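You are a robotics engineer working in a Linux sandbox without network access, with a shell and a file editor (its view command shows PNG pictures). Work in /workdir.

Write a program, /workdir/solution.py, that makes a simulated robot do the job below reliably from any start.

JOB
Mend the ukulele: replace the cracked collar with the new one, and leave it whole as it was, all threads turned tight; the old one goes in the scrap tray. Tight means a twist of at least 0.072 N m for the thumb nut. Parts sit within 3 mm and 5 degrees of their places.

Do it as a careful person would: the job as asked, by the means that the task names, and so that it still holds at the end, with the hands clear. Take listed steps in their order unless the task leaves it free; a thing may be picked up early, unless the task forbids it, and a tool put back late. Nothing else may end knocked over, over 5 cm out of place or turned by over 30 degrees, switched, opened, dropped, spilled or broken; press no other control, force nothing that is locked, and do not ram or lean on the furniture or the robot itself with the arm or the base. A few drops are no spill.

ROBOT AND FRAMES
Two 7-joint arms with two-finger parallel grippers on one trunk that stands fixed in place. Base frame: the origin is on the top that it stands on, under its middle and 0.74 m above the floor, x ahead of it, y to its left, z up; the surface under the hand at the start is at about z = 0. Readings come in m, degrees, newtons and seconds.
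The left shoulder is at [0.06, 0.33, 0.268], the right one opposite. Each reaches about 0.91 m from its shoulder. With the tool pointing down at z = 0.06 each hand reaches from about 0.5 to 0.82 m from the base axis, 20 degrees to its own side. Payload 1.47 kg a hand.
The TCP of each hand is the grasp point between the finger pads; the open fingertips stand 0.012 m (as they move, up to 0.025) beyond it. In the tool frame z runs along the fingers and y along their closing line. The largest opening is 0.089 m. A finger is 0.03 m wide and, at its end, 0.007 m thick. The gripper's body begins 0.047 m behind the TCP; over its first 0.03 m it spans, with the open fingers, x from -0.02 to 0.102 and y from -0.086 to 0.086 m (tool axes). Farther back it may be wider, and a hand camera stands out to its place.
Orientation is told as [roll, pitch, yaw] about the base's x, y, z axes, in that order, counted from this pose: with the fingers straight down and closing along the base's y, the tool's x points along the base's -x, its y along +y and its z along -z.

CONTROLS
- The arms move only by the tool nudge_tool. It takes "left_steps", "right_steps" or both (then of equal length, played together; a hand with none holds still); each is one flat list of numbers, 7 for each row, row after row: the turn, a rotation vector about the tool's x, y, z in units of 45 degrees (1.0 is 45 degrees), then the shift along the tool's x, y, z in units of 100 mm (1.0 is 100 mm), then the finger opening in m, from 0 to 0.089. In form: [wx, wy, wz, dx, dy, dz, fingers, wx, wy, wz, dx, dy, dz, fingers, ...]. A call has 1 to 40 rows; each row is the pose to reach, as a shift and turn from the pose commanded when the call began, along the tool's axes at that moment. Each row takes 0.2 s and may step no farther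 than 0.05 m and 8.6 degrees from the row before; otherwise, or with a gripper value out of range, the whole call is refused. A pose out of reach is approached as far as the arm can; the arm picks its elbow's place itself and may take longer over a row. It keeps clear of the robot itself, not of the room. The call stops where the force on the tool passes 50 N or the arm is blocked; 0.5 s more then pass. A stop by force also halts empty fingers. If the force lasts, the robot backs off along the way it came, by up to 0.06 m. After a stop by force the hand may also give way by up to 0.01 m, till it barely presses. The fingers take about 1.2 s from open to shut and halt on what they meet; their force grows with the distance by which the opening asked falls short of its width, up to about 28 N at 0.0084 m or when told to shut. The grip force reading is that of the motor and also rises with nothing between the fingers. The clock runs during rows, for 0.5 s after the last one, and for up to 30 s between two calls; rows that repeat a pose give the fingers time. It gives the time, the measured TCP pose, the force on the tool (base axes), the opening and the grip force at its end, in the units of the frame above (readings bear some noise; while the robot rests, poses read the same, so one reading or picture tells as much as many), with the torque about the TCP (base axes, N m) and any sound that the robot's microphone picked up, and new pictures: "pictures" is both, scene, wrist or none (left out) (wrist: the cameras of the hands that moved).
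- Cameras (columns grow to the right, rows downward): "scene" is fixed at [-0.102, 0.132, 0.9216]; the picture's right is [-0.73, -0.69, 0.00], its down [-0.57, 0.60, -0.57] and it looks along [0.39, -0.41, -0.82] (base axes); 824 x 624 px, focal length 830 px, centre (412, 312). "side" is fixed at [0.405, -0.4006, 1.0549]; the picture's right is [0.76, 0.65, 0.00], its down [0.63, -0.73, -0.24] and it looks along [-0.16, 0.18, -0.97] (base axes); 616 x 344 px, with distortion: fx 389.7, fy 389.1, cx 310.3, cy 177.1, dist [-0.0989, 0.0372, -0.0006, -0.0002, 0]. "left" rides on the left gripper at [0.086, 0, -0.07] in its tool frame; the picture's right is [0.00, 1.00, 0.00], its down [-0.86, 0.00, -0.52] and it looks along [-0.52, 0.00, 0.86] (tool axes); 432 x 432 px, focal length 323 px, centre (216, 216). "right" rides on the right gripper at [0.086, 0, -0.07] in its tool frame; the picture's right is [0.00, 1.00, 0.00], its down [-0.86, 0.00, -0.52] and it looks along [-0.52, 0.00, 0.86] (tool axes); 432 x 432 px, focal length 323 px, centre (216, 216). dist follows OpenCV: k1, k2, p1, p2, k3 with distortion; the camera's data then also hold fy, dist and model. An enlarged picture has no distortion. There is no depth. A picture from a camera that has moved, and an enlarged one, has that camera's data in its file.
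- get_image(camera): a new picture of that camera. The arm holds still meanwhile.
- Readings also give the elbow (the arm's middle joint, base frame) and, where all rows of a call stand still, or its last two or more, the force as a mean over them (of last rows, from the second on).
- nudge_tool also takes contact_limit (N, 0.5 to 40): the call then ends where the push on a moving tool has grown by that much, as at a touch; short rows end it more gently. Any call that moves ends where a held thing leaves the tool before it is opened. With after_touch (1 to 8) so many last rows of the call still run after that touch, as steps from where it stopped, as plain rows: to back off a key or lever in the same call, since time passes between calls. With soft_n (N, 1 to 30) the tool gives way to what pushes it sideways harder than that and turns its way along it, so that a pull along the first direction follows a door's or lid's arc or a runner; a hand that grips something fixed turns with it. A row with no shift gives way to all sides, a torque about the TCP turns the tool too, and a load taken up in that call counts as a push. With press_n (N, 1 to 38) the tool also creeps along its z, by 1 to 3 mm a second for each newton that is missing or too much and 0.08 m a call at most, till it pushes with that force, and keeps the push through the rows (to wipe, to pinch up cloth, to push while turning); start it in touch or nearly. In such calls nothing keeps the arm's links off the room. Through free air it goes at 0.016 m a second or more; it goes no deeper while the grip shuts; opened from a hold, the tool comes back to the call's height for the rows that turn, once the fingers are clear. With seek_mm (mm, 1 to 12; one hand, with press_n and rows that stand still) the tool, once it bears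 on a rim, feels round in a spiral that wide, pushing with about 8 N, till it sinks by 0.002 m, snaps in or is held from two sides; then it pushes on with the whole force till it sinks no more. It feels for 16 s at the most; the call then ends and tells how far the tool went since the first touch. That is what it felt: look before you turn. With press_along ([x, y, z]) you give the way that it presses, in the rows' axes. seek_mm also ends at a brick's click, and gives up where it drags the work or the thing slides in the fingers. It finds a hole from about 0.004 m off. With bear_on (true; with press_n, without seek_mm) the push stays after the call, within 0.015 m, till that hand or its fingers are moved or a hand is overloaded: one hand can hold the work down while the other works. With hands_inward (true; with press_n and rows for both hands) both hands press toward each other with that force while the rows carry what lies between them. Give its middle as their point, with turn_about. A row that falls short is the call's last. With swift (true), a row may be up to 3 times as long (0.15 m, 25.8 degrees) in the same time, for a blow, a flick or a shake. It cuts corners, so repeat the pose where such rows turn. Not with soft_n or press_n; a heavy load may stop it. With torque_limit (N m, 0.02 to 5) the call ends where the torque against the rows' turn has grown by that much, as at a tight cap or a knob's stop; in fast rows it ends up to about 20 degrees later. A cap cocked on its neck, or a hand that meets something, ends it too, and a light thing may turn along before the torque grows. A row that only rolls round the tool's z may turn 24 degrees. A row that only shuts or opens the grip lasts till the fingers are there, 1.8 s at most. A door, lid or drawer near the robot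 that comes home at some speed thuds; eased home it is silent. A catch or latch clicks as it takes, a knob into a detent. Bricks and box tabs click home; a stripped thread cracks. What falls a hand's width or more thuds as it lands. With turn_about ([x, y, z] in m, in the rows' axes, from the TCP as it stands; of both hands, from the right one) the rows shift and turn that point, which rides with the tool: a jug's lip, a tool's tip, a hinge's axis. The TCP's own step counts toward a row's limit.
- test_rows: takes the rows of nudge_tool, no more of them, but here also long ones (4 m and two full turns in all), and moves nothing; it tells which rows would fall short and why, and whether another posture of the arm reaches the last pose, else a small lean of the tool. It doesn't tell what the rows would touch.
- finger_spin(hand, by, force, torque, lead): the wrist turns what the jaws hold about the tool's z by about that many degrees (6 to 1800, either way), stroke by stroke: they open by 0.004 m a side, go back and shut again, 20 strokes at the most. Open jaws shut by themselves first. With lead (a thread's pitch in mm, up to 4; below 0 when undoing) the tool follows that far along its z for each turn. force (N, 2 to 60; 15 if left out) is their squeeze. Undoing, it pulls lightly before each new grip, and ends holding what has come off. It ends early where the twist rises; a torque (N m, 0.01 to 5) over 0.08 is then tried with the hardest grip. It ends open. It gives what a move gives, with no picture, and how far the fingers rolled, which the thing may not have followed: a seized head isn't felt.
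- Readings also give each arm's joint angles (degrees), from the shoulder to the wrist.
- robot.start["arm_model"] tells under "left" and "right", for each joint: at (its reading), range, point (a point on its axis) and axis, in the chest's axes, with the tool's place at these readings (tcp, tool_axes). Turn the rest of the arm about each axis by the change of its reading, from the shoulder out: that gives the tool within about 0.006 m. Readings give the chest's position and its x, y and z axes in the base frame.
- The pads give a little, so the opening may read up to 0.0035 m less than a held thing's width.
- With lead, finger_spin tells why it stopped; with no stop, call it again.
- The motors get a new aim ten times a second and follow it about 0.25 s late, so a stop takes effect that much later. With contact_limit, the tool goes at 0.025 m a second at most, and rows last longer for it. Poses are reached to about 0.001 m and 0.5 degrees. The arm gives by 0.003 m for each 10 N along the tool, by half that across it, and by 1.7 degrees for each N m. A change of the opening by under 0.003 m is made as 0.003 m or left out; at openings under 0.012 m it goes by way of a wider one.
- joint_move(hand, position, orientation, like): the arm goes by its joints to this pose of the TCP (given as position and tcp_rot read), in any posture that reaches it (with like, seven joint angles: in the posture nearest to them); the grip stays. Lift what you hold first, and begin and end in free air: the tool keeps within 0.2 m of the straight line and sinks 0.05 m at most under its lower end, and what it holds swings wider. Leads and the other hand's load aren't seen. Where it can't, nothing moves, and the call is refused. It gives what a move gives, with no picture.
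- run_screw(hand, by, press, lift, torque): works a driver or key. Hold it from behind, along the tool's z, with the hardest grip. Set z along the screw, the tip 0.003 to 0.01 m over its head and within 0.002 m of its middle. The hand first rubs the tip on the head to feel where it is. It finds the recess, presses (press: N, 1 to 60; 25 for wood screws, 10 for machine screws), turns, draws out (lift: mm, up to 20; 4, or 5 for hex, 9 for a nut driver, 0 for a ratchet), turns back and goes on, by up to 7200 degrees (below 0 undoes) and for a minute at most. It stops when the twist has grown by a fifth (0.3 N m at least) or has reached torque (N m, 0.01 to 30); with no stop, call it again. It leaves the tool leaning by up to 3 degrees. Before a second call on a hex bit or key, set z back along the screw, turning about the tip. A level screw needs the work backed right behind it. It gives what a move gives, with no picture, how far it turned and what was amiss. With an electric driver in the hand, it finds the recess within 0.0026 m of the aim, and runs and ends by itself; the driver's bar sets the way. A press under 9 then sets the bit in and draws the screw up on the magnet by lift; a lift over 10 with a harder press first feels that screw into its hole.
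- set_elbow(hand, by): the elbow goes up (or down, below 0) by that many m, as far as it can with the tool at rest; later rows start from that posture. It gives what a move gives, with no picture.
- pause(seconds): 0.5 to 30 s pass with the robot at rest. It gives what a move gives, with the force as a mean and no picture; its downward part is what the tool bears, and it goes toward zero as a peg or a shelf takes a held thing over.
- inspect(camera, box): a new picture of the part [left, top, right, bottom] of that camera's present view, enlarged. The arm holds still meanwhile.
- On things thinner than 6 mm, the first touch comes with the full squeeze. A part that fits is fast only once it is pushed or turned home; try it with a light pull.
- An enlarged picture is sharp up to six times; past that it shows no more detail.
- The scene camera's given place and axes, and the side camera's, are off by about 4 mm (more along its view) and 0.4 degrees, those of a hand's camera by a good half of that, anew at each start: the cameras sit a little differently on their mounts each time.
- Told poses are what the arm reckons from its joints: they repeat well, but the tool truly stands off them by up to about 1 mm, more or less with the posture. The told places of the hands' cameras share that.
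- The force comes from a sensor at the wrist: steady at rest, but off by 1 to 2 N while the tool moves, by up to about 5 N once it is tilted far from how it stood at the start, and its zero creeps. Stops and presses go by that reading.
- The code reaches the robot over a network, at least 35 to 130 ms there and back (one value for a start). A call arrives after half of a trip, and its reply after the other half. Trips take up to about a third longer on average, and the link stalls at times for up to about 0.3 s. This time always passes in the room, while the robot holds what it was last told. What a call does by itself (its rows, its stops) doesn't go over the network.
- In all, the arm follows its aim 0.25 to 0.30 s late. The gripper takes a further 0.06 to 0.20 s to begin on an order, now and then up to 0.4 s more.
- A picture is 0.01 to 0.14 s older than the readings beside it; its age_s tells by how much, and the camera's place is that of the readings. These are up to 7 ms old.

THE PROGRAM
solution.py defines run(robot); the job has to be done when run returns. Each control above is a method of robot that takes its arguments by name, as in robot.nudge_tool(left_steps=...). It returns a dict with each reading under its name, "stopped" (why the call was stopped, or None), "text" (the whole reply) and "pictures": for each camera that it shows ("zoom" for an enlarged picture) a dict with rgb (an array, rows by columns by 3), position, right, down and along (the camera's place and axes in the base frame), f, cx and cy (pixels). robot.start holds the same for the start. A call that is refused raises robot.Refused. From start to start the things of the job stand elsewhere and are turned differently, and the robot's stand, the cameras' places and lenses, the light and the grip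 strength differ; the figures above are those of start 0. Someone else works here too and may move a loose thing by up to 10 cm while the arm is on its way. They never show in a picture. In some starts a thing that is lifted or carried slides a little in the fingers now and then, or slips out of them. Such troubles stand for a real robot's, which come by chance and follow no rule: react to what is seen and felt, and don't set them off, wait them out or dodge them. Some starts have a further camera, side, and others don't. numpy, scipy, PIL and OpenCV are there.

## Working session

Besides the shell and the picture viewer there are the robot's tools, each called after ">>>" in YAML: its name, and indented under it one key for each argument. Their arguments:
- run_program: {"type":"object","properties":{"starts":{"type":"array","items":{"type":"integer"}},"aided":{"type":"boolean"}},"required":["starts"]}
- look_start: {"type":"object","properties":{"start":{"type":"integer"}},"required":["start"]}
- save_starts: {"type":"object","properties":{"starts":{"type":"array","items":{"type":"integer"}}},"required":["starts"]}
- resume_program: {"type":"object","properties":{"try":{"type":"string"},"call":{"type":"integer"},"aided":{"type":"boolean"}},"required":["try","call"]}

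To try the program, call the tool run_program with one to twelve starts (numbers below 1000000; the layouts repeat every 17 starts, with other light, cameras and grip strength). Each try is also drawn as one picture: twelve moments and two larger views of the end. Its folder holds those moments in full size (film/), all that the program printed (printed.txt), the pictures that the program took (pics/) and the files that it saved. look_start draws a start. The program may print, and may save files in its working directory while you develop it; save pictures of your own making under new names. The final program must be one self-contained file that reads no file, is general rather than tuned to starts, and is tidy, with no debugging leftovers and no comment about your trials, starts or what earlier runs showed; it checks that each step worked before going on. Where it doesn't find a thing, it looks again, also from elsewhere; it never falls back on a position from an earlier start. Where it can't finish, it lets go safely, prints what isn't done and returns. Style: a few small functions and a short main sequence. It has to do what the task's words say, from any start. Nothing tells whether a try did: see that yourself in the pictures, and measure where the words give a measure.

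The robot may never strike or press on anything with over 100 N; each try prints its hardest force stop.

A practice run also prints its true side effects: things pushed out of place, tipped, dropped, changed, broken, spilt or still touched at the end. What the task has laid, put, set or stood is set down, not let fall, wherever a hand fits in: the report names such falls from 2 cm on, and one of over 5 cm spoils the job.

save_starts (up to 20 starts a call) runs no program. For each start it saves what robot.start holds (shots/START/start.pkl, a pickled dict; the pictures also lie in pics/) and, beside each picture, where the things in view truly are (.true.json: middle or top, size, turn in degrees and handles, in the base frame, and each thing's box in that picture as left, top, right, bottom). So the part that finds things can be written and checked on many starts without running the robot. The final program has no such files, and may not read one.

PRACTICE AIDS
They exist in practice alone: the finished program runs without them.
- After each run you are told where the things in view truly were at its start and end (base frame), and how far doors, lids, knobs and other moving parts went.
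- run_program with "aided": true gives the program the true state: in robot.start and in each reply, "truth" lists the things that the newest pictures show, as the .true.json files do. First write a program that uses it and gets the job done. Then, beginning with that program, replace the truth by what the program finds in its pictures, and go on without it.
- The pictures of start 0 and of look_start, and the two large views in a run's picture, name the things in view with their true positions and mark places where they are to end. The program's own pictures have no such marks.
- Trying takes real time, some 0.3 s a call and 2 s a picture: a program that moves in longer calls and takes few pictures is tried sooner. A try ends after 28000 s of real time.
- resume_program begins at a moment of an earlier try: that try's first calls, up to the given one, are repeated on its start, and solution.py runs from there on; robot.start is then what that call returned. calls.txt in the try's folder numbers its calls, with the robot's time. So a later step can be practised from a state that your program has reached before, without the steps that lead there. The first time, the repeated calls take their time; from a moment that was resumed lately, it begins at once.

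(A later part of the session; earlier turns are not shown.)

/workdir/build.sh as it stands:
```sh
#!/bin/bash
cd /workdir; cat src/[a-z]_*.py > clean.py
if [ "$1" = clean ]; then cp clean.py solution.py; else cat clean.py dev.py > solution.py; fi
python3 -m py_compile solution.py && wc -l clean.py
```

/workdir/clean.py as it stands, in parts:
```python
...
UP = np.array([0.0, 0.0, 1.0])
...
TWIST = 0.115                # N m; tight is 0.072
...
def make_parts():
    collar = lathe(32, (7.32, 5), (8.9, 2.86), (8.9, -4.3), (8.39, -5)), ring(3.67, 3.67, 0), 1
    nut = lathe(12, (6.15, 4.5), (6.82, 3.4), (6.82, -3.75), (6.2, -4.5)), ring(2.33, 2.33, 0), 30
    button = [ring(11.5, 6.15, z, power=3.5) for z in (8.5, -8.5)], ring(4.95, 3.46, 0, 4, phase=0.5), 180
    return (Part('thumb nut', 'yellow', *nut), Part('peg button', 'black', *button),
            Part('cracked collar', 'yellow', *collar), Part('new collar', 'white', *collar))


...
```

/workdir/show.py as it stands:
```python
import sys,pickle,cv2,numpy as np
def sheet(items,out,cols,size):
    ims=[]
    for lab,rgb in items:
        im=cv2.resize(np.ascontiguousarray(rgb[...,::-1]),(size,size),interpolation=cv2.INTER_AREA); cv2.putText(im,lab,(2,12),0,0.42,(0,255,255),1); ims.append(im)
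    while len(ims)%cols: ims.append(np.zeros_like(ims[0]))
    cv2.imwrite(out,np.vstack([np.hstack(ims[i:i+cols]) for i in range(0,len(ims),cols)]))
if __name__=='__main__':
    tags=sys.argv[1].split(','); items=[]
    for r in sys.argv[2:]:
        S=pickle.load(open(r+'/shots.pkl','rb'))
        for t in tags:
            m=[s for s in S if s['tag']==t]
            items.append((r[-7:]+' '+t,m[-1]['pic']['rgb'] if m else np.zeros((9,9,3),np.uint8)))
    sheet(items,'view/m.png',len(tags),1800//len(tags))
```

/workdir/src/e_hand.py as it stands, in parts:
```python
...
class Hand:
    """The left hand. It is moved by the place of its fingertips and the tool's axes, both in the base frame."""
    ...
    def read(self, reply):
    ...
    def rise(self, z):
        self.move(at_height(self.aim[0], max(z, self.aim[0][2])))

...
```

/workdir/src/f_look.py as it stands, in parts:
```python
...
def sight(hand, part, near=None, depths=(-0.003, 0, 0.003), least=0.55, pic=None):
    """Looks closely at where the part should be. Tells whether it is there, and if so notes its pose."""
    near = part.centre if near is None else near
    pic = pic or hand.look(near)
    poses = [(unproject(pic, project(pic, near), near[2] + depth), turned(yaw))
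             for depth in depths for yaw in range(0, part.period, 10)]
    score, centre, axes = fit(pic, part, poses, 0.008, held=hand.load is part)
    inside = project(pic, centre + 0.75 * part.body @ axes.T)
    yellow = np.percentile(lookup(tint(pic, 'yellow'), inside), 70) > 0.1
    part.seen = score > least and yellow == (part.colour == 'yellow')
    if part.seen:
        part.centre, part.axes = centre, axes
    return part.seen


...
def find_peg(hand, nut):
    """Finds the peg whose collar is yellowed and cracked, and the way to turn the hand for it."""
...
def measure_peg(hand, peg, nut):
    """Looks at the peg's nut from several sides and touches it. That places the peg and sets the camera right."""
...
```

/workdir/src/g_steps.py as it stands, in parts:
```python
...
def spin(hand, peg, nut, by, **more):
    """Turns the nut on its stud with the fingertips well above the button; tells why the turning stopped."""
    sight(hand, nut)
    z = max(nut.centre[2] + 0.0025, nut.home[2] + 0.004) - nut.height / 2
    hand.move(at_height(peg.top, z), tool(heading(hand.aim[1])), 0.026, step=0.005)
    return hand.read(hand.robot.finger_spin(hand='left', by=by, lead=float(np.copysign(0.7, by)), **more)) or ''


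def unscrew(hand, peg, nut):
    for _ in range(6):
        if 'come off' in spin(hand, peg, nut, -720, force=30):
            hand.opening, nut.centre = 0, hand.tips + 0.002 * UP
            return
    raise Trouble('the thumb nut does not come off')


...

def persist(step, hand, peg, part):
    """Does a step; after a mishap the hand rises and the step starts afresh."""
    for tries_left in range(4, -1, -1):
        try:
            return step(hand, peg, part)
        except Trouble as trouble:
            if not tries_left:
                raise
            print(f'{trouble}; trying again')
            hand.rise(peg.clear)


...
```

```bash
cd /workdir; ls runs | tail -5; ls runs/021_start17; cut -c1-230 runs/021_start17/log.txt; cat runs/021_start17/printed.txt
```

```text
017_start17
018_start17
019_start17
020_start17
021_start17
calls.txt
film
film.png
log.txt
pics
printed.txt
shots.pkl
solution.py
   3.1 parked [-141.5, 30.0, 106.6, 99.7, -28.7, 89.6, 112.4] None
   3.1 #1 find_peg thumb nut
   4.8   #5 [1] sight thumb nut  True 0.79 [333.6, -121.3, 75.6] yaw -0.8 tilt 0.0 
   4.8   #5 [1] sight thumb nut  True 0.78 [333.4, -171.9, 75.3] yaw -7.0 tilt 0.0 
   4.8   #5 [1] sight thumb nut  True 0.78 [291.8, -121.2, 75.0] yaw -6.1 tilt 0.0 
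   4.8   #5 [1] sight thumb nut  True 0.8 [291.8, -172.4, 73.0] yaw 15.6 tilt 0.0 
   8.8   #8 J [56, 19, 7, 108, -2, 54, -116] [311.7, -146.5, 140.3] [0.1, 0.3, -0.1] 7
   8.8   #9 [2] sight thumb nut  True 0.81 [336.1, -121.7, 69.5] yaw 2.6 tilt 0.0 
   8.8   #9 [2] sight thumb nut  True 0.82 [335.1, -173.3, 70.7] yaw -1.6 tilt 0.0 
   8.8   #9 [2] sight thumb nut  True 0.82 [292.7, -121.8, 71.4] yaw 2.4 tilt 0.0 
   8.8   #9 [2] sight thumb nut  True 0.77 [292.8, -173.1, 70.8] yaw -1.5 tilt 0.0 
   8.8 #10 measure_peg thumb nut
  13.5   #13 J [70, 23, -5, 106, 3, 51, -27] [292.6, -172.7, 116.6] [0.2, 0.1, 89.6] 12
  13.5   #14 [3] sight thumb nut  True 0.84 [295.4, -171.8, 70.3] yaw 0.1 tilt 0.0 
  17.2   #17 J [83, 24, -20, 106, 10, 52, 58] [292.7, -172.8, 116.8] [-0.1, -0.2, 179.8] 12
  17.2   #18 [4] sight thumb nut  True 0.89 [294.0, -169.0, 70.2] yaw 21.6 tilt 0.0 
  21.1   #21 J [98, 28, -37, 105, 21, 54, 141] [292.8, -172.8, 116.6] [-0.2, -0.1, -90.1] 12
  21.1   #22 [5] sight thumb nut  True 0.82 [291.8, -170.5, 70.5] yaw -1.5 tilt 0.0 
  29.1   #25 J [57, 23, 9, 106, -5, 51, -112] [292.4, -173.5, 116.8] [-0.1, -0.2, -0.3] 33
  29.1   #26 [6] sight thumb nut  True 0.82 [292.8, -172.9, 70.6] yaw -1.1 tilt 0.0 
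  35.0 #28 nudge_tool {'contact_limit': 2}  [293.9, -171.4, 102.2] [-0.1, -0.2, -0.2] gap 0.0 F [-0.3, 0.5, 0.5] stopped in row 18 (left hand): the force on the tool changed
  36.0    peg [293.5, -171.0, 77.7] yaw 359.7 cam [0.6, -1.9, 2.8]
  36.0 #29 lay_aside thumb nut
  38.3   #31 J [39, 12, 7, 87, 21, 103, -133] [303.0, -50.1, 332.2] [0.0, 30.9, 0.0] 8
  38.3 #32 best_yaw [210.0, -190.0, 0.0]
  38.3    yaw 45
  38.3 #33 take thumb nut
  40.8   #35 J [58, 22, 8, 106, -4, 53, -113] [292.5, -171.2, 124.9] [0.1, 0.1, -0.4] 8
  40.8   #36 [8] sight thumb nut  True 0.82 [293.3, -171.3, 73.9] yaw -3.5 tilt 0.0 
  42.7   #38 [9] sight thumb nut  True 0.81 [292.9, -170.8, 73.9] yaw 7.2 tilt 0.0 
  42.7   #39 [10] sight thumb nut  True 0.83 [293.1, -170.8, 73.6] yaw 23.1 tilt 0.0 
  97.2 #41 finger_spin {'hand': 'left', 'by': -720, 'lead': -0.7, 'force': 30} -720.0 [294.0, -170.9, 99.3] [-0.1, -0.3, 179.2] gap 0.0216 F [-0.4, 0.1, 0.0] 
  97.2   #42 [11] sight thumb nut  True 0.86 [293.5, -170.8, 74.7] yaw -1.8 tilt 0.0 
 162.3 #44 finger_spin {'hand': 'left', 'by': -720, 'lead': -0.7, 'force': 30} -720.0 [293.6, -170.9, 98.9] [0.3, 0.2, 179.7] gap 0.0216 F [-0.4, 0.3, -0.2] 
 162.3   #45 [12] sight thumb nut  True 0.87 [293.5, -171.0, 76.3] yaw 20.9 tilt 0.0 
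 226.7 #47 finger_spin {'hand': 'left', 'by': -720, 'lead': -0.7, 'force': 30} -720.0 [293.9, -171.1, 101.9] [0.2, 0.0, 179.8] gap 0.0216 F [-0.1, 0.3, -0.1] 
 226.7   #48 [13] sight thumb nut  True 0.89 [293.5, -170.9, 77.7] yaw 14.1 tilt 0.0 
 237.0 #50 finger_spin {'hand': 'left', 'by': -720, 'lead': -0.7, 'force': 30} -120.0 [293.3, -171.0, 107.0] [0.1, 0.1, -59.8] gap 0.0137 F [-0.4, 0.4, -0.4] it has come off its thread and is still held
 238.2 #51 put thumb nut [210.0, -190.0, 4.5]
 245.3   #53 J [64, 20, 12, 109, -5, 51, -58] [210.0, -190.0, 124.4] [0.0, 0.0, 45.0] 32
 246.5   #55 [14] sight thumb nut held True 0.82 [209.6, -189.3, 32.5] yaw 13.4 tilt 0.6 [0.3, 0.4, -2.0]
 251.2 #57 nudge_tool {'contact_limit': 3}  [210.8, -190.3, 27.9] [0.0, -0.5, 45.1] gap 0.0137 F [-0.1, 0.7, 0.6] stopped in row 12 (left hand): the force on the tool changed
 253.8   #60 [15] sight thumb nut  True 0.89 [210.8, -189.9, 3.9] yaw 13.7 tilt 0.0 
 255.8 #61 lay_aside peg button
 258.1   #63 J [35, 11, 11, 88, 20, 102, -133] [303.7, -49.5, 331.5] [-0.3, 30.9, -0.2] 8
 258.1 #64 best_yaw [210.0, -80.0, 0.0]
 258.1    yaw 330
 258.1 #65 take peg button
 260.9   #67 J [56, 22, 11, 106, -5, 52, -112] [293.4, -171.8, 124.9] [-0.2, -0.1, -0.4] 8
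 260.9   #68 [17] sight peg button  True 0.87 [293.2, -170.7, 60.9] yaw 0.1 tilt 0.0 
 265.9   #70 [18] sight peg button  True 0.82 [293.2, -171.1, 61.2] yaw 0.2 tilt 0.0 
 271.7 #71 nudge_tool {'contact_limit': 5}  [293.8, -171.0, 80.2] [-0.1, 0.0, 0.2] gap 0.0304 F [0.1, 0.2, -0.4] 
 275.1 #73 put peg button [210.0, -80.0, 8.5]
 278.1   #77 [19] sight peg button held True 0.78 [209.6, -80.3, 40.7] yaw 150.1 tilt 0.3 [0.4, -0.3, -5.8]
 286.3 #79 nudge_tool {'contact_limit': 3}  [211.1, -80.2, 28.5] [-0.4, 0.1, -30.0] gap 0.0124 F [-0.4, 0.6, 0.4] stopped in row 14 (left hand): the force on the tool changed
 289.1   #82 [20] sight peg button  True 0.93 [210.0, -79.7, 8.5] yaw 149.5 tilt 0.0 
 292.7 #83 scrap cracked collar
 294.8   #85 J [35, 12, 11, 87, 20, 103, -132] [303.2, -49.3, 331.5] [0.1, 30.9, 0.1] 7
 294.8 #86 best_yaw [93.8, -136.0, 4.0]
 294.8    yaw 15
 294.8 #87 take cracked collar
 297.3   #89 J [55, 22, 11, 106, -5, 52, -112] [293.0, -170.3, 125.1] [-0.1, 0.3, -0.5] 8
 297.3   #90 [22] sight cracked collar  True 0.73 [293.8, -171.2, 47.3] yaw -0.9 tilt 0.0 
 298.9   #92 [23] sight cracked collar  True 0.7 [293.4, -171.1, 47.1] yaw -1.7 tilt 0.0 
 301.3 #93 nudge_tool {'contact_limit': 5}  [293.4, -171.1, 70.4] [-0.1, 0.0, -0.4] gap 0.0357 F [-0.3, 0.4, -0.2] 
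 304.9   #95 J [54, 22, 12, 106, -6, 52, -111] [293.4, -171.4, 125.3] [-0.2, 0.0, -0.4] 7
 304.9 #95 put cracked collar [93.8, -136.0, 9.0]
 307.1   #97 J [65, 8, 21, 126, -4, 46, -76] [94.0, -135.8, 125.0] [0.0, 0.0, 15.1] 7
 308.3   #99 [24] sight cracked collar held True 0.84 [93.7, -135.4, 38.3] yaw 1.6 tilt 0.5 [-0.1, 0.3, -2.5]
 312.9 #101 nudge_tool {'contact_limit': 3}  [93.6, -136.3, 32.2] [-0.4, -0.4, 15.1] gap 0.0176 F [-0.2, 0.6, 0.1] stopped in row 13 (left hand): the force on the tool changed
 315.8   #104 [25] sight cracked collar  True 0.86 [93.9, -136.2, 8.8] yaw 0.2 tilt 0.0 
 319.9   #107 J [43, 11, 3, 88, 22, 103, -134] [303.1, -49.3, 332.3] [-0.2, 30.9, 0.2] 9
 319.9 #108 put_on new collar
 319.9 #108 take new collar
 319.9 #108 search new collar
 321.1   #112 [28] sight new collar  True 0.92 [323.8, 44.5, 7.2] yaw -0.2 tilt 0.0 
 321.1 #112 best_yaw [323.8, 44.5, 7.2]
 321.1    yaw 0
 324.0   #115 J [42, -6, 5, 142, 1, 44, -134] [324.0, 44.1, 125.3] [-0.1, 0.0, 0.0] 7
 324.0   #116 [29] sight new collar  True 0.92 [322.4, 44.3, 8.4] yaw 2.3 tilt 0.0 
 325.7   #118 [30] sight new collar  True 0.93 [322.4, 44.2, 9.1] yaw 1.1 tilt 0.0 
 328.0 #119 nudge_tool {'contact_limit': 5}  [322.1, 44.6, 32.0] [-0.1, 0.0, 0.0] gap 0.0357 F [-0.1, 0.3, -0.1] 
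 332.4   #121 J [41, -7, 6, 143, 1, 44, -134] [322.2, 44.6, 125.4] [-0.1, 0.0, 0.0] 11
 332.4 #121 put new collar [293.5, -171.0, 46.7]
 334.5   #123 J [56, 22, 10, 106, -4, 52, -112] [293.6, -170.8, 124.8] [-0.1, 0.0, 0.0] 7
 335.5   #125 [31] sight new collar held True 0.75 [293.3, -170.8, 95.4] yaw -2.4 tilt 0.3 [0.1, -0.2, -2.2]
 342.2 #127 nudge_tool {'contact_limit': 3}  [294.0, -171.1, 70.0] [-0.1, 0.0, 0.0] gap 0.0164 F [-0.4, 0.7, 0.4] stopped in row 23 (left hand): the force on the tool changed
 345.1   #130 [32] sight new collar  True 0.8 [293.7, -171.2, 47.4] yaw -3.6 tilt 0.0 
 346.5 #131 put_on peg button
 346.5 #131 take peg button
 346.5 #131 search peg button
 348.8   #133 J [35, 11, 11, 88, 21, 102, -133] [303.7, -49.4, 331.7] [-0.3, 31.0, 0.0] 8
 348.8   #135 [34] sight peg button  True 0.81 [210.9, -79.7, 8.0] yaw 150.3 tilt 0.0 
 348.8 #135 best_yaw [210.9, -79.7, 8.0]
 348.8    yaw 330
 354.4   #138 J [47, 2, 22, 133, 0, 45, -140] [211.2, -79.5, 125.4] [-0.5, 0.1, -29.5] 7
 354.4   #139 [35] sight peg button  True 0.94 [209.9, -79.4, 8.1] yaw 149.6 tilt 0.0 
 357.8   #141 [36] sight peg button  True 0.93 [210.0, -79.6, 8.5] yaw 149.3 tilt 0.0 
 363.4 #142 nudge_tool {'contact_limit': 5}  [210.4, -79.6, 27.7] [-0.3, -0.1, -30.5] gap 0.0304 F [-0.2, 0.7, -0.2] 
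 367.9   #144 J [49, 2, 20, 133, -1, 45, -140] [210.6, -79.7, 125.4] [-0.3, -0.1, -30.5] 11
 367.9 #144 put peg button [293.5, -171.0, 60.2]
 370.6   #148 [37] sight peg button held True 0.71 [294.0, -171.0, 98.7] yaw -0.5 tilt 0.5 [0.2, 0.1, -6.4]
 378.9 #150 nudge_tool {'contact_limit': 3}  [293.9, -171.1, 79.5] [-0.3, -0.1, -0.4] gap 0.0124 F [-0.4, 0.3, 0.5] stopped in row 17 (left hand): the force on the tool changed
 381.5   #153 [38] sight peg button  True 0.82 [293.4, -171.3, 60.8] yaw -0.5 tilt 0.0 
 385.1 #154 put_on thumb nut
 385.1 #154 take thumb nut
 385.1 #154 search thumb nut
 387.4   #156 J [32, 12, 14, 88, 20, 102, -133] [304.7, -48.6, 331.6] [-0.5, 30.9, -0.5] 8
 387.4   #158 [40] sight thumb nut  True 0.93 [210.0, -191.9, -0.3] yaw 15.6 tilt 0.0 
 387.4 #158 best_yaw [210.0, -191.9, -0.3]
 387.4    yaw 46
 390.5   #161 J [59, 21, 16, 108, -7, 52, -56] [210.4, -191.9, 126.0] [0.0, 0.3, 45.3] 8
 390.5   #162 [41] sight thumb nut  True 0.92 [210.8, -189.7, 3.1] yaw 9.5 tilt 0.0 
 392.3   #164 [42] sight thumb nut  True 0.89 [210.6, -189.0, 3.0] yaw 12.5 tilt 0.0 
 394.9 #165 nudge_tool {'contact_limit': 5}  [210.7, -189.6, 28.7] [0.0, 0.3, 45.4] gap 0.0315 F [-0.2, 0.4, 0.1] 
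 399.4   #167 J [58, 21, 17, 109, -7, 52, -56] [211.2, -189.6, 126.4] [0.0, 0.3, 45.6] 11
 399.4 #167 put thumb nut [293.5, -171.0, 77.7]
 401.5   #169 J [47, 23, 20, 105, -10, 53, -109] [294.0, -171.2, 125.1] [-0.1, 0.3, -0.3] 7
 402.5   #171 [43] sight thumb nut held True 0.8 [293.1, -171.0, 95.1] yaw -2.2 tilt 0.9 [0.8, 0.1, -1.7]
 406.0 #173 nudge_tool {'contact_limit': 3}  [294.4, -170.4, 101.7] [-1.1, 0.4, -0.3] gap 0.0137 F [-0.2, 0.5, 0.3] stopped in row 6 (left hand): the force on the tool changed 
 408.8   #176 [44] sight thumb nut  True 0.82 [293.3, -170.9, 77.7] yaw 22.3 tilt 0.0 
 410.6 #177 tighten thumb nut
 411.6   #179 [45] sight thumb nut  True 0.8 [293.3, -170.8, 77.5] yaw 29.1 tilt 0.0 
 462.9 #181 finger_spin {'hand': 'left', 'by': 720, 'lead': 0.7, 'force': 20, 'torque': 0.115} 720.0 [294.0, -171.0, 100.0] [-0.4, 0.2, -0.6] gap 0.0204 F [0.0, 0.6, 0.3] 
 462.9   #182 [46] sight thumb nut  True 0.8 [293.4, -171.0, 76.2] yaw 0.6 tilt 0.0 
 513.3 #184 finger_spin {'hand': 'left', 'by': 720, 'lead': 0.7, 'force': 20, 'torque': 0.115} 720.0 [293.6, -171.4, 98.8] [0.8, 0.2, -1.3] gap 0.0216 F [-0.1, 0.8, 0.0] 
 513.3   #185 [47] sight thumb nut  True 0.77 [293.5, -171.1, 74.7] yaw 0.8 tilt 0.0 
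 563.2 #187 finger_spin {'hand': 'left', 'by': 720, 'lead': 0.7, 'force': 20, 'torque': 0.115} 720.0 [294.1, -171.0, 96.5] [-0.4, -0.5, -1.3] gap 0.0216 F [0.0, 0.8, -0.2] 
 563.2   #188 [48] sight thumb nut  True 0.81 [293.4, -170.9, 73.3] yaw 22.1 tilt 0.0 
 576.8 #190 finger_spin {'hand': 'left', 'by': 720, 'lead': 0.7, 'force': 20, 'torque': 0.115} 2.0 [293.4, -170.9, 98.0] [-0.1, 0.1, -12.2] gap 0.0216 F [-0.1, 0.5, 0.0] the twist at the wrist rose to the torque asked for
 579.6   #193 [49] sight thumb nut  True 0.82 [293.2, -171.0, 73.4] yaw 17.5 tilt 0.0 
 579.6   #194 [50] sight peg button  False 0.71 [291.0, -171.0, 64.9] yaw 0.5 tilt 0.0 
 583.6 END
```

```bash
cd /workdir; python3 - <<'EOF'
import re
p='src/g_steps.py'; s=open(p).read()
s=s.replace("z = max(nut.centre[2] + 0.0025, nut.home[2] + 0.004) - nut.height / 2","z = max(nut.centre[2] + 0.0025, nut.home[2] + 0.0045) - nut.height / 2")
s=s.replace("""    for _ in range(6):
        if 'torque asked for' in spin(hand, peg, nut, 720, force=20, torque=TWIST):""","""    for _ in range(10):
        if 'torque asked for' in spin(hand, peg, nut, 360, force=20, torque=TWIST):""")
i=s.index("def persist(")
s=s[:i]+'''def persist(step, hand, *things):
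    """Does a step; after a mishap the hand rises and the step starts afresh."""
    for tries_left in range(4, -1, -1):
        try:
            return step(hand, *things)
        except Trouble as trouble:
            if not tries_left:
                raise
            print(f'{trouble}; trying again')
            hand.rise(0.1)


def survey(hand, *stack):
    """Finds the peg and notes the places of the parts on it, given from the top down."""
    peg = find_peg(hand, stack[0])
    measure_peg(hand, peg, stack[0])
    level = peg.top
    for part in stack:
        part.centre = part.home = level - UP * part.height / 2
        part.seen, level = True, level - UP * part.height
    return peg


def run(robot):
    hand, (nut, button, old, new) = Hand(robot), make_parts()
    robot.joint_move(hand='right', position=[0.32, -0.71, 0.35], orientation=[0, 0, 35], like=[-140, 31, 106, 99, -30, 91, 113])
    peg = persist(survey, hand, nut, button, old)
    new.home = old.home
    for step, part in [(lay_aside, nut), (lay_aside, button), (scrap, old), (put_on, new), (put_on, button), (put_on, nut), (tighten, nut)]:
        persist(step, hand, peg, part)
    sight(hand, button, least=0.3)
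    hand.rise(0.2)
'''
open(p,'w').write(s)
p='src/f_look.py'; s=open(p).read()
s=s.replace("part.seen = score > least and yellow == (part.colour == 'yellow')","part.seen = score > least and part.colour != ('white' if yellow else 'yellow')")
open(p,'w').write(s)
EOF
./build.sh
```

```text
613 clean.py
```

>>> run_program:
  starts: [1,2,3,4,5,6,7,8]
  aided: true

```text
start 1: the program ran to its end; ended at 619 s after 201 calls; force stops 0; side effects: none; picture: runs/022_start1/film.png
truly, at the start (base frame, m): collar middle [0.181, 0.025, 0.009], turned -107.0 degrees; peg button middle [0.244, -0.121, 0.06], turned -90.0 degrees; collar middle [0.286, -0.121, 0.047], turned -90.0 degrees; peg button middle [0.286, -0.121, 0.06], turned -90.0 degrees; collar middle [0.244, -0.07, 0.047], turned -90.0 degrees; peg button middle [0.244, -0.07, 0.06], turned -90.0 degrees; collar middle [0.286, -0.07, 0.047], turned -90.0 degrees; peg button middle [0.286, -0.07, 0.06], turned -90.0 degrees; thumb nut middle [0.244, -0.121, 0.073], turned -90.0 degrees; thumb nut middle [0.286, -0.121, 0.073], turned -90.0 degrees; thumb nut middle [0.244, -0.07, 0.073], turned -90.0 degrees; thumb nut middle [0.286, -0.07, 0.073], turned -90.0 degrees; cracked collar middle [0.244, -0.121, 0.047], turned -90.0 degrees; koa scrap top [0.338, 0.062, 0.004], turned -94.0 degrees; leaflet middle [0.55, -0.109, 0.133], turned -107.0 degrees; scrap tray middle [0.338, 0.062, 0.01], turned -94.0 degrees
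truly, at the end (base frame, m): collar middle [0.244, -0.121, 0.047], turned -107.0 degrees; peg button middle [0.244, -0.121, 0.06], turned -90.0 degrees; collar middle [0.286, -0.121, 0.047], turned -90.0 degrees; peg button middle [0.286, -0.121, 0.06], turned -90.0 degrees; collar middle [0.244, -0.07, 0.047], turned -90.0 degrees; peg button middle [0.244, -0.07, 0.06], turned -90.0 degrees; collar middle [0.286, -0.07, 0.047], turned -90.0 degrees; peg button middle [0.286, -0.07, 0.06], turned -90.0 degrees; thumb nut middle [0.244, -0.121, 0.073], turned -96.0 degrees; thumb nut middle [0.286, -0.121, 0.073], turned -90.0 degrees; thumb nut middle [0.244, -0.07, 0.073], turned -90.0 degrees; thumb nut middle [0.286, -0.07, 0.073], turned -90.0 degrees; cracked collar middle [0.34, 0.063, 0.009], turned -90.0 degrees; koa scrap top [0.338, 0.062, 0.004], turned -94.0 degrees; blue tray middle [0.181, 0.025, 0.005], turned -107.0 degrees; scrap tray middle [0.338, 0.062, 0.01], turned -94.0 degrees

start 2: the program ran to its end; ended at 667 s after 240 calls; force stops 0; side effects: none; picture: runs/022_start2/film.png
truly, at the start (base frame, m): collar middle [0.133, -0.217, 0.009], turned -64.0 degrees; peg button middle [0.258, -0.196, 0.06], turned -45.0 degrees; collar middle [0.288, -0.166, 0.047], turned -45.0 degrees; peg button middle [0.288, -0.166, 0.06], turned -45.0 degrees; collar middle [0.222, -0.16, 0.047], turned -45.0 degrees; peg button middle [0.222, -0.16, 0.06], turned -45.0 degrees; collar middle [0.252, -0.13, 0.047], turned -45.0 degrees; peg button middle [0.252, -0.13, 0.06], turned -45.0 degrees; thumb nut middle [0.258, -0.196, 0.073], turned -45.0 degrees; thumb nut middle [0.288, -0.166, 0.073], turned -45.0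 degrees; thumb nut middle [0.222, -0.16, 0.073], turned -45.0 degrees; thumb nut middle [0.252, -0.13, 0.073], turned -45.0 degrees; cracked collar middle [0.258, -0.196, 0.047], turned -45.0 degrees; koa scrap top [0.182, -0.029, 0.004], turned 62.0 degrees; leaflet middle [0.536, -0.045, 0.133], turned -35.0 degrees; scrap tray middle [0.182, -0.029, 0.01], turned 62.0 degrees
truly, at the end (base frame, m): collar middle [0.258, -0.196, 0.047], turned -36.0 degrees; peg button middle [0.258, -0.196, 0.06], turned -46.0 degrees; collar middle [0.288, -0.166, 0.047], turned -45.0 degrees; peg button middle [0.288, -0.166, 0.06], turned -45.0 degrees; collar middle [0.222, -0.16, 0.047], turned -45.0 degrees; peg button middle [0.222, -0.16, 0.06], turned -45.0 degrees; collar middle [0.252, -0.13, 0.047], turned -45.0 degrees; peg button middle [0.252, -0.13, 0.06], turned -45.0 degrees; thumb nut middle [0.258, -0.196, 0.073], turned 54.0 degrees; thumb nut middle [0.288, -0.166, 0.073], turned -45.0 degrees; thumb nut middle [0.222, -0.16, 0.073], turned -45.0 degrees; thumb nut middle [0.252, -0.13, 0.073], turned -45.0 degrees; cracked collar middle [0.18, -0.03, 0.009], turned -74.0 degrees; koa scrap top [0.182, -0.029, 0.004], turned 62.0 degrees; blue tray middle [0.133, -0.217, 0.005], turned -64.0 degrees; scrap tray middle [0.182, -0.029, 0.01], turned 62.0 degrees
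the thumb nut slipped out; trying again
the peg button slipped out; trying again

start 3: the program ran to its end; ended at 617 s after 205 calls; force stops 0; side effects: none; picture: runs/022_start3/film.png
truly, at the start (base frame, m): collar middle [0.21, 0.028, 0.009], turned -80.0 degrees; peg button middle [0.294, -0.171, 0.06], turned -90.0 degrees; collar middle [0.336, -0.171, 0.047], turned -90.0 degrees; peg button middle [0.336, -0.171, 0.06], turned -90.0 degrees; collar middle [0.294, -0.12, 0.047], turned -90.0 degrees; peg button middle [0.294, -0.12, 0.06], turned -90.0 degrees; collar middle [0.336, -0.12, 0.047], turned -90.0 degrees; peg button middle [0.336, -0.12, 0.06], turned -90.0 degrees; thumb nut middle [0.294, -0.171, 0.073], turned -90.0 degrees; thumb nut middle [0.336, -0.171, 0.073], turned -90.0 degrees; thumb nut middle [0.294, -0.12, 0.073], turned -90.0 degrees; thumb nut middle [0.336, -0.12, 0.073], turned -90.0 degrees; cracked collar middle [0.294, -0.171, 0.047], turned -90.0 degrees; koa scrap top [0.444, -0.035, 0.004], turned 153.0 degrees; scrap tray middle [0.444, -0.035, 0.01], turned 153.0 degrees; leaflet middle [0.659, -0.167, 0.133], turned -89.0 degrees
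truly, at the end (base frame, m): collar middle [0.294, -0.171, 0.047], turned -57.0 degrees; peg button middle [0.294, -0.171, 0.06], turned -90.0 degrees; collar middle [0.336, -0.171, 0.047], turned -90.0 degrees; peg button middle [0.336, -0.171, 0.06], turned -90.0 degrees; collar middle [0.294, -0.12, 0.047], turned -90.0 degrees; peg button middle [0.294, -0.12, 0.06], turned -90.0 degrees; collar middle [0.336, -0.12, 0.047], turned -90.0 degrees; peg button middle [0.336, -0.12, 0.06], turned -90.0 degrees; thumb nut middle [0.294, -0.171, 0.073], turned -116.0 degrees; thumb nut middle [0.336, -0.171, 0.073], turned -90.0 degrees; thumb nut middle [0.294, -0.12, 0.073], turned -90.0 degrees; thumb nut middle [0.336, -0.12, 0.073], turned -90.0 degrees; cracked collar middle [0.447, -0.035, 0.009], turned -29.0 degrees; koa scrap top [0.444, -0.035, 0.004], turned 153.0 degrees; scrap tray middle [0.444, -0.035, 0.01], turned 153.0 degrees; blue tray middle [0.21, 0.028, 0.005], turned -80.0 degrees

start 4: the program ran to its end; ended at 641 s after 200 calls; force stops 0; side effects: none; picture: runs/022_start4/film.png
truly, at the start (base frame, m): collar middle [0.196, 0.102, 0.009], turned -113.0 degrees; peg button middle [0.194, -0.121, 0.06], turned -90.0 degrees; collar middle [0.236, -0.121, 0.047], turned -90.0 degrees; peg button middle [0.236, -0.121, 0.06], turned -90.0 degrees; collar middle [0.194, -0.07, 0.047], turned -90.0 degrees; peg button middle [0.194, -0.07, 0.06], turned -90.0 degrees; collar middle [0.236, -0.07, 0.047], turned -90.0 degrees; peg button middle [0.236, -0.07, 0.06], turned -90.0 degrees; thumb nut middle [0.194, -0.121, 0.073], turned -90.0 degrees; thumb nut middle [0.236, -0.121, 0.073], turned -90.0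 degrees; thumb nut middle [0.194, -0.07, 0.073], turned -90.0 degrees; thumb nut middle [0.236, -0.07, 0.073], turned -90.0 degrees; cracked collar middle [0.194, -0.121, 0.047], turned -90.0 degrees; koa scrap top [0.309, -0.085, 0.004], turned -4.0 degrees; leaflet middle [0.53, -0.21, 0.133], turned -84.0 degrees; scrap tray middle [0.309, -0.085, 0.01], turned -4.0 degrees
truly, at the end (base frame, m): collar middle [0.194, -0.121, 0.047], turned -99.0 degrees; peg button middle [0.194, -0.121, 0.06], turned -90.0 degrees; collar middle [0.236, -0.121, 0.047], turned -90.0 degrees; peg button middle [0.236, -0.121, 0.06], turned -90.0 degrees; collar middle [0.194, -0.07, 0.047], turned -90.0 degrees; peg button middle [0.194, -0.07, 0.06], turned -90.0 degrees; collar middle [0.236, -0.07, 0.047], turned -90.0 degrees; peg button middle [0.236, -0.07, 0.06], turned -90.0 degrees; thumb nut middle [0.194, -0.121, 0.073], turned -121.0 degrees; thumb nut middle [0.236, -0.121, 0.073], turned -90.0 degrees; thumb nut middle [0.194, -0.07, 0.073], turned -90.0 degrees; thumb nut middle [0.236, -0.07, 0.073], turned -90.0 degrees; cracked collar middle [0.307, -0.083, 0.009], turned 144.0 degrees; koa scrap top [0.309, -0.085, 0.004], turned -4.0 degrees; scrap tray middle [0.309, -0.085, 0.01], turned -4.0 degrees; blue tray middle [0.196, 0.102, 0.005], turned -113.0 degrees

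start 5: the program ran to its end; ended at 615 s after 206 calls; force stops 0; side effects: none; picture: runs/022_start5/film.png
truly, at the start (base frame, m): collar middle [0.22, -0.056, 0.009], turned -128.0 degrees; peg button middle [0.294, -0.171, 0.06], turned -90.0 degrees; collar middle [0.336, -0.171, 0.047], turned -90.0 degrees; peg button middle [0.336, -0.171, 0.06], turned -90.0 degrees; collar middle [0.294, -0.12, 0.047], turned -90.0 degrees; peg button middle [0.294, -0.12, 0.06], turned -90.0 degrees; collar middle [0.336, -0.12, 0.047], turned -90.0 degrees; peg button middle [0.336, -0.12, 0.06], turned -90.0 degrees; thumb nut middle [0.294, -0.171, 0.073], turned -90.0 degrees; thumb nut middle [0.336, -0.171, 0.073], turned -90.0 degrees; thumb nut middle [0.294, -0.12, 0.073], turned -90.0 degrees; thumb nut middle [0.336, -0.12, 0.073], turned -90.0 degrees; cracked collar middle [0.294, -0.171, 0.047], turned -90.0 degrees; koa scrap top [0.424, -0.058, 0.004], turned 91.0 degrees; scrap tray middle [0.424, -0.058, 0.01], turned 91.0 degrees; leaflet middle [0.607, -0.222, 0.133], turned -96.0 degrees
truly, at the end (base frame, m): collar middle [0.293, -0.171, 0.047], turned -100.0 degrees; peg button middle [0.294, -0.171, 0.06], turned -91.0 degrees; collar middle [0.336, -0.171, 0.047], turned -90.0 degrees; peg button middle [0.336, -0.171, 0.06], turned -90.0 degrees; collar middle [0.294, -0.12, 0.047], turned -90.0 degrees; peg button middle [0.294, -0.12, 0.06], turned -90.0 degrees; collar middle [0.336, -0.12, 0.047], turned -90.0 degrees; peg button middle [0.336, -0.12, 0.06], turned -90.0 degrees; thumb nut middle [0.294, -0.171, 0.073], turned 82.0 degrees; thumb nut middle [0.336, -0.171, 0.073], turned -90.0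 degrees; thumb nut middle [0.294, -0.12, 0.073], turned -90.0 degrees; thumb nut middle [0.336, -0.12, 0.073], turned -90.0 degrees; cracked collar middle [0.426, -0.06, 0.009], turned 90.0 degrees; koa scrap top [0.424, -0.059, 0.004], turned 91.0 degrees; blue tray middle [0.22, -0.056, 0.005], turned -128.0 degrees; scrap tray middle [0.424, -0.059, 0.01], turned 91.0 degrees

start 6: the program ran to its end; ended at 625 s after 200 calls; force stops 0; side effects: none; picture: runs/022_start6/film.png
truly, at the start (base frame, m): collar middle [0.287, 0.066, 0.009], turned -95.0 degrees; peg button middle [0.194, -0.171, 0.06], turned -90.0 degrees; collar middle [0.236, -0.171, 0.047], turned -90.0 degrees; peg button middle [0.236, -0.171, 0.06], turned -90.0 degrees; collar middle [0.194, -0.12, 0.047], turned -90.0 degrees; peg button middle [0.194, -0.12, 0.06], turned -90.0 degrees; collar middle [0.236, -0.12, 0.047], turned -90.0 degrees; peg button middle [0.236, -0.12, 0.06], turned -90.0 degrees; thumb nut middle [0.194, -0.171, 0.073], turned -90.0 degrees; thumb nut middle [0.236, -0.171, 0.073], turned -90.0 degrees; thumb nut middle [0.194, -0.12, 0.073], turned -90.0 degrees; thumb nut middle [0.236, -0.12, 0.073], turned -90.0 degrees; cracked collar middle [0.194, -0.171, 0.047], turned -90.0 degrees; koa scrap top [0.344, -0.117, 0.004], turned 71.0 degrees; leaflet middle [0.532, -0.248, 0.133], turned -95.0 degrees; scrap tray middle [0.344, -0.117, 0.01], turned 71.0 degrees
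truly, at the end (base frame, m): collar middle [0.194, -0.172, 0.047], turned -95.0 degrees; peg button middle [0.194, -0.171, 0.06], turned -90.0 degrees; collar middle [0.236, -0.171, 0.047], turned -90.0 degrees; peg button middle [0.236, -0.171, 0.06], turned -90.0 degrees; collar middle [0.194, -0.12, 0.047], turned -90.0 degrees; peg button middle [0.194, -0.12, 0.06], turned -90.0 degrees; collar middle [0.236, -0.12, 0.047], turned -90.0 degrees; peg button middle [0.236, -0.12, 0.06], turned -90.0 degrees; thumb nut middle [0.194, -0.171, 0.073], turned 68.0 degrees; thumb nut middle [0.236, -0.171, 0.073], turned -90.0 degrees; thumb nut middle [0.194, -0.12, 0.073], turned -90.0 degrees; thumb nut middle [0.236, -0.12, 0.073], turned -90.0 degrees; cracked collar middle [0.346, -0.116, 0.009], turned 75.0 degrees; koa scrap top [0.344, -0.117, 0.004], turned 71.0 degrees; scrap tray middle [0.344, -0.117, 0.01], turned 71.0 degrees; blue tray middle [0.287, 0.066, 0.005], turned -95.0 degrees

start 7: the program ran to its end; ended at 628 s after 203 calls; force stops 0; side effects: none; picture: runs/022_start7/film.png
truly, at the start (base frame, m): collar middle [0.173, -0.08, 0.009], turned -84.0 degrees; peg button middle [0.294, -0.171, 0.06], turned -90.0 degrees; collar middle [0.336, -0.171, 0.047], turned -90.0 degrees; peg button middle [0.336, -0.171, 0.06], turned -90.0 degrees; collar middle [0.294, -0.12, 0.047], turned -90.0 degrees; peg button middle [0.294, -0.12, 0.06], turned -90.0 degrees; collar middle [0.336, -0.12, 0.047], turned -90.0 degrees; peg button middle [0.336, -0.12, 0.06], turned -90.0 degrees; thumb nut middle [0.294, -0.171, 0.073], turned -90.0 degrees; thumb nut middle [0.336, -0.171, 0.073], turned -90.0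 degrees; thumb nut middle [0.294, -0.12, 0.073], turned -90.0 degrees; thumb nut middle [0.336, -0.12, 0.073], turned -90.0 degrees; cracked collar middle [0.294, -0.171, 0.047], turned -90.0 degrees; koa scrap top [0.437, -0.121, 0.004], turned 35.0 degrees; scrap tray middle [0.437, -0.121, 0.01], turned 35.0 degrees; leaflet middle [0.615, -0.225, 0.133], turned -91.0 degrees
truly, at the end (base frame, m): collar middle [0.295, -0.171, 0.047], turned -80.0 degrees; peg button middle [0.294, -0.171, 0.06], turned -90.0 degrees; collar middle [0.336, -0.171, 0.047], turned -90.0 degrees; peg button middle [0.336, -0.171, 0.06], turned -90.0 degrees; collar middle [0.294, -0.12, 0.047], turned -90.0 degrees; peg button middle [0.294, -0.12, 0.06], turned -90.0 degrees; collar middle [0.336, -0.12, 0.047], turned -90.0 degrees; peg button middle [0.336, -0.12, 0.06], turned -90.0 degrees; thumb nut middle [0.294, -0.171, 0.073], turned 86.0 degrees; thumb nut middle [0.336, -0.171, 0.073], turned -90.0 degrees; thumb nut middle [0.294, -0.12, 0.073], turned -90.0 degrees; thumb nut middle [0.336, -0.12, 0.073], turned -90.0 degrees; cracked collar middle [0.44, -0.12, 0.009], turned -165.0 degrees; koa scrap top [0.437, -0.121, 0.004], turned 35.0 degrees; scrap tray middle [0.437, -0.121, 0.01], turned 35.0 degrees; blue tray middle [0.173, -0.08, 0.005], turned -84.0 degrees

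start 8: the program ran to its end; ended at 317 s after 117 calls; force stops 0; side effects: none; picture: runs/022_start8/film.png
truly, at the start (base frame, m): collar middle [0.15, 0.015, 0.009], turned -77.0 degrees; peg button middle [0.244, -0.171, 0.06], turned -90.0 degrees; collar middle [0.286, -0.171, 0.047], turned -90.0 degrees; peg button middle [0.286, -0.171, 0.06], turned -90.0 degrees; collar middle [0.244, -0.12, 0.047], turned -90.0 degrees; peg button middle [0.244, -0.12, 0.06], turned -90.0 degrees; collar middle [0.286, -0.12, 0.047], turned -90.0 degrees; peg button middle [0.286, -0.12, 0.06], turned -90.0 degrees; thumb nut middle [0.244, -0.171, 0.073], turned -90.0 degrees; thumb nut middle [0.286, -0.171, 0.073], turned -90.0 degrees; thumb nut middle [0.244, -0.12, 0.073], turned -90.0 degrees; thumb nut middle [0.286, -0.12, 0.073], turned -90.0 degrees; cracked collar middle [0.244, -0.171, 0.047], turned -90.0 degrees; koa scrap top [0.377, -0.194, 0.004], turned 90.0 degrees; leaflet middle [0.551, -0.207, 0.133], turned -96.0 degrees; scrap tray middle [0.377, -0.194, 0.01], turned 90.0 degrees
truly, at the end (base frame, m): collar middle [0.15, 0.015, 0.009], turned -77.0 degrees; peg button middle [0.27, -0.021, 0.009], turned 150.0 degrees; collar middle [0.286, -0.171, 0.047], turned -90.0 degrees; peg button middle [0.286, -0.171, 0.06], turned -90.0 degrees; collar middle [0.244, -0.12, 0.047], turned -90.0 degrees; peg button middle [0.244, -0.12, 0.06], turned -90.0 degrees; collar middle [0.286, -0.12, 0.047], turned -90.0 degrees; peg button middle [0.286, -0.12, 0.06], turned -90.0 degrees; thumb nut middle [0.149, -0.151, 0.005], turned -89.0 degrees; thumb nut middle [0.286, -0.171, 0.073], turned -90.0 degrees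; thumb nut middle [0.244, -0.12, 0.073], turned -90.0 degrees; thumb nut middle [0.286, -0.12, 0.073], turned -90.0 degrees; cracked collar middle [0.244, -0.171, 0.047], turned -90.0 degrees; koa scrap top [0.377, -0.194, 0.004], turned 90.0 degrees; wax tin middle [0.305, -0.755, 0.017], turned -102.0 degrees; scrap tray middle [0.377, -0.194, 0.01], turned 90.0 degrees
the hand cannot get there; trying again
the hand cannot get there; trying again
the hand cannot get there; trying again
the hand cannot get there; trying again
tion.py", line 556, in scrap
    spot, pic = look_for(hand, 'the scrap tray', scrap_tray)
                ~~~~~~~~^^^^^^^^^^^^^^^^^^^^^^^^^^^^^^^^^^^^
  File "solution.py", line 362, in look_for
    for pic in overviews(hand):
               ~~~~~~~~~^^^^^^
  File "solution.py", line 356, in overviews
    hand.travel(at_height(view, 0.31), tool(0, 31), None if hand.load else OPEN)
    ~~~~~~~~~~~^^^^^^^^^^^^^^^^^^^^^^^^^^^^^^^^^^^^^^^^^^^^^^^^^^^^^^^^^^^^^^^^^
  File "solution.py", line 311, in travel
    raise Trouble('the hand cannot get there')
<run_path>.Trouble: the hand cannot get there
```

```bash
cd /workdir; grep -n "test_rows" runs/022_start*/log.txt | cut -c1-330 | head -20; cat > sheet.py <<'EOF'
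import sys,pickle,cv2,numpy as np
from show import sheet
def load(run):
    S=pickle.load(open(f'runs/{run}/shots.pkl','rb'))
    for s in S: s['pic']['rgb']=cv2.imdecode(s['pic']['rgb'],1)
    return S
if __name__=='__main__':
    items=[]
    for a in sys.argv[3:]:
        run,idx=a.split(':'); S=load(run)
        for i in idx.split(','):
            items.append((f'{run[-9:]} [{i}]',S[int(i)]['pic']['rgb']))
    sheet(items,'view/m.png',int(sys.argv[1]),int(sys.argv[2]))
EOF
python3 sheet.py 4 432 022_start{1,2,3,4,5,6,7,8}:0
```

```text
runs/022_start2/log.txt:94: 323.7   test_rows left hand would fall short: row 3, 4, 5 (row 3: the arm would meet the other arm; short by 0.038 m and 5.0 degrees; no clear posture reaches the last pose from here; it does with the tool turned by [-
runs/022_start2/log.txt:95: 323.7   test_rows left hand would fall short: row 6, 7, 8 (row 6: the arm would meet the robot's body; short by 0.003 m and 10.0 degrees; no clear posture reaches the last pose from here; it does with the tool turned b
runs/022_start2/log.txt:96: 323.7   test_rows left hand would fall short: row 6, 7, 8 (row 6: the arm would meet the other arm; short by 0.057 m and 0.0 degrees; no clear posture reaches the last pose from here; it does with the tool turned by [-
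runs/022_start2/log.txt:97: 323.7   test_rows left hand would fall short: row 3, 4, 5 (row 3: the arm would meet the other arm; short by 0.057 m and 10.0 degrees; no clear posture reaches the last pose from here; it does with the tool turned by [
runs/022_start2/log.txt:98: 323.7   test_rows left hand would fall short: row 5, 6, 7, 8 (row 5: the arm would meet the other arm; short by 0.003 m and 10.0 degrees; no clear posture reaches the last pose from here; it does with the tool turned b
runs/022_start2/log.txt:99: 323.7   test_rows left hand would fall short: row 6, 7, 8 (row 6: the arm would meet the other arm; short by 0.069 m and 0.0 degrees; no clear posture reaches the last pose from here; it does with the tool turned by [-
runs/022_start2/log.txt:107: 335.6   test_rows left hand would fall short: row 1, 2 (row 1: the arm would meet the other arm; short by 0.036 m and 8.0 degrees; another posture of the arm reaches the last pose)
runs/022_start6/log.txt:59: 283.7   test_rows left hand would fall short: row 2, 3 (row 2: joint 1 at its end (1 is at the shoulder); short by 0.013 m and 2.0 degrees; another posture of the arm reaches the last pose)
runs/022_start6/log.txt:60: 283.7   test_rows left hand would fall short: row 2, 3, 4, 5 (row 2: joint 1 at its end (1 is at the shoulder); short by 0.025 m and 0.0 degrees; another posture of the arm reaches the last pose)
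runs/022_start8/log.txt:60: 308.0   test_rows left hand would fall short: row 2 (row 2: the arm is stretched; short by 0.019 m and 0.0 degrees; no clear posture reaches the last pose from here; it does with the tool turned by [-26.0, 0.0, 15.0] d
runs/022_start8/log.txt:61: 308.0   test_rows left hand would fall short: row 2, 3 (row 2: the arm is stretched; short by 0.019 m and 0.0 degrees; no clear posture reaches the last pose from here; it does with the tool turned by [-26.0, 0.0, 15.0
runs/022_start8/log.txt:62: 308.0   test_rows left hand would fall short: row 3 (row 3: the arm is stretched; short by 0.019 m and 0.0 degrees; no clear posture reaches the last pose from here; it does with the tool turned by [-26.0, 0.0, 15.0] d
runs/022_start8/log.txt:65: 310.2   test_rows left hand would fall short: row 2 (row 2: the arm is stretched; short by 0.019 m and 0.0 degrees; no clear posture reaches the last pose from here; it does with the tool turned by [-26.0, 0.0, 15.0] d
runs/022_start8/log.txt:66: 310.2   test_rows left hand would fall short: row 2, 3 (row 2: the arm is stretched; short by 0.019 m and 0.0 degrees; no clear posture reaches the last pose from here; it does with the tool turned by [-26.0, 0.0, 15.0
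runs/022_start8/log.txt:67: 310.2   test_rows left hand would fall short: row 3 (row 3: the arm is stretched; short by 0.019 m and 0.0 degrees; no clear posture reaches the last pose from here; it does with the tool turned by [-26.0, 0.0, 15.0] d
runs/022_start8/log.txt:70: 312.5   test_rows left hand would fall short: row 2 (row 2: the arm is stretched; short by 0.019 m and 0.0 degrees; no clear posture reaches the last pose from here; it does with the tool turned by [-26.0, 0.0, 15.0] d
runs/022_start8/log.txt:71: 312.5   test_rows left hand would fall short: row 2, 3 (row 2: the arm is stretched; short by 0.019 m and 0.0 degrees; no clear posture reaches the last pose from here; it does with the tool turned by [-26.0, 0.0, 15.0
runs/022_start8/log.txt:72: 312.5   test_rows left hand would fall short: row 3 (row 3: the arm is stretched; short by 0.019 m and 0.0 degrees; no clear posture reaches the last pose from here; it does with the tool turned by [-26.0, 0.0, 15.0] d
runs/022_start8/log.txt:75: 314.7   test_rows left hand would fall short: row 2 (row 2: the arm is stretched; short by 0.019 m and 0.0 degrees; no clear posture reaches the last pose from here; it does with the tool turned by [-26.0, 0.0, 15.0] d
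runs/022_start8/log.txt:76: 314.7   test_rows left hand would fall short: row 2, 3 (row 2: the arm is stretched; short by 0.019 m and 0.0 degrees; no clear posture reaches the last pose from here; it does with the tool turned by [-26.0, 0.0, 15.0
```

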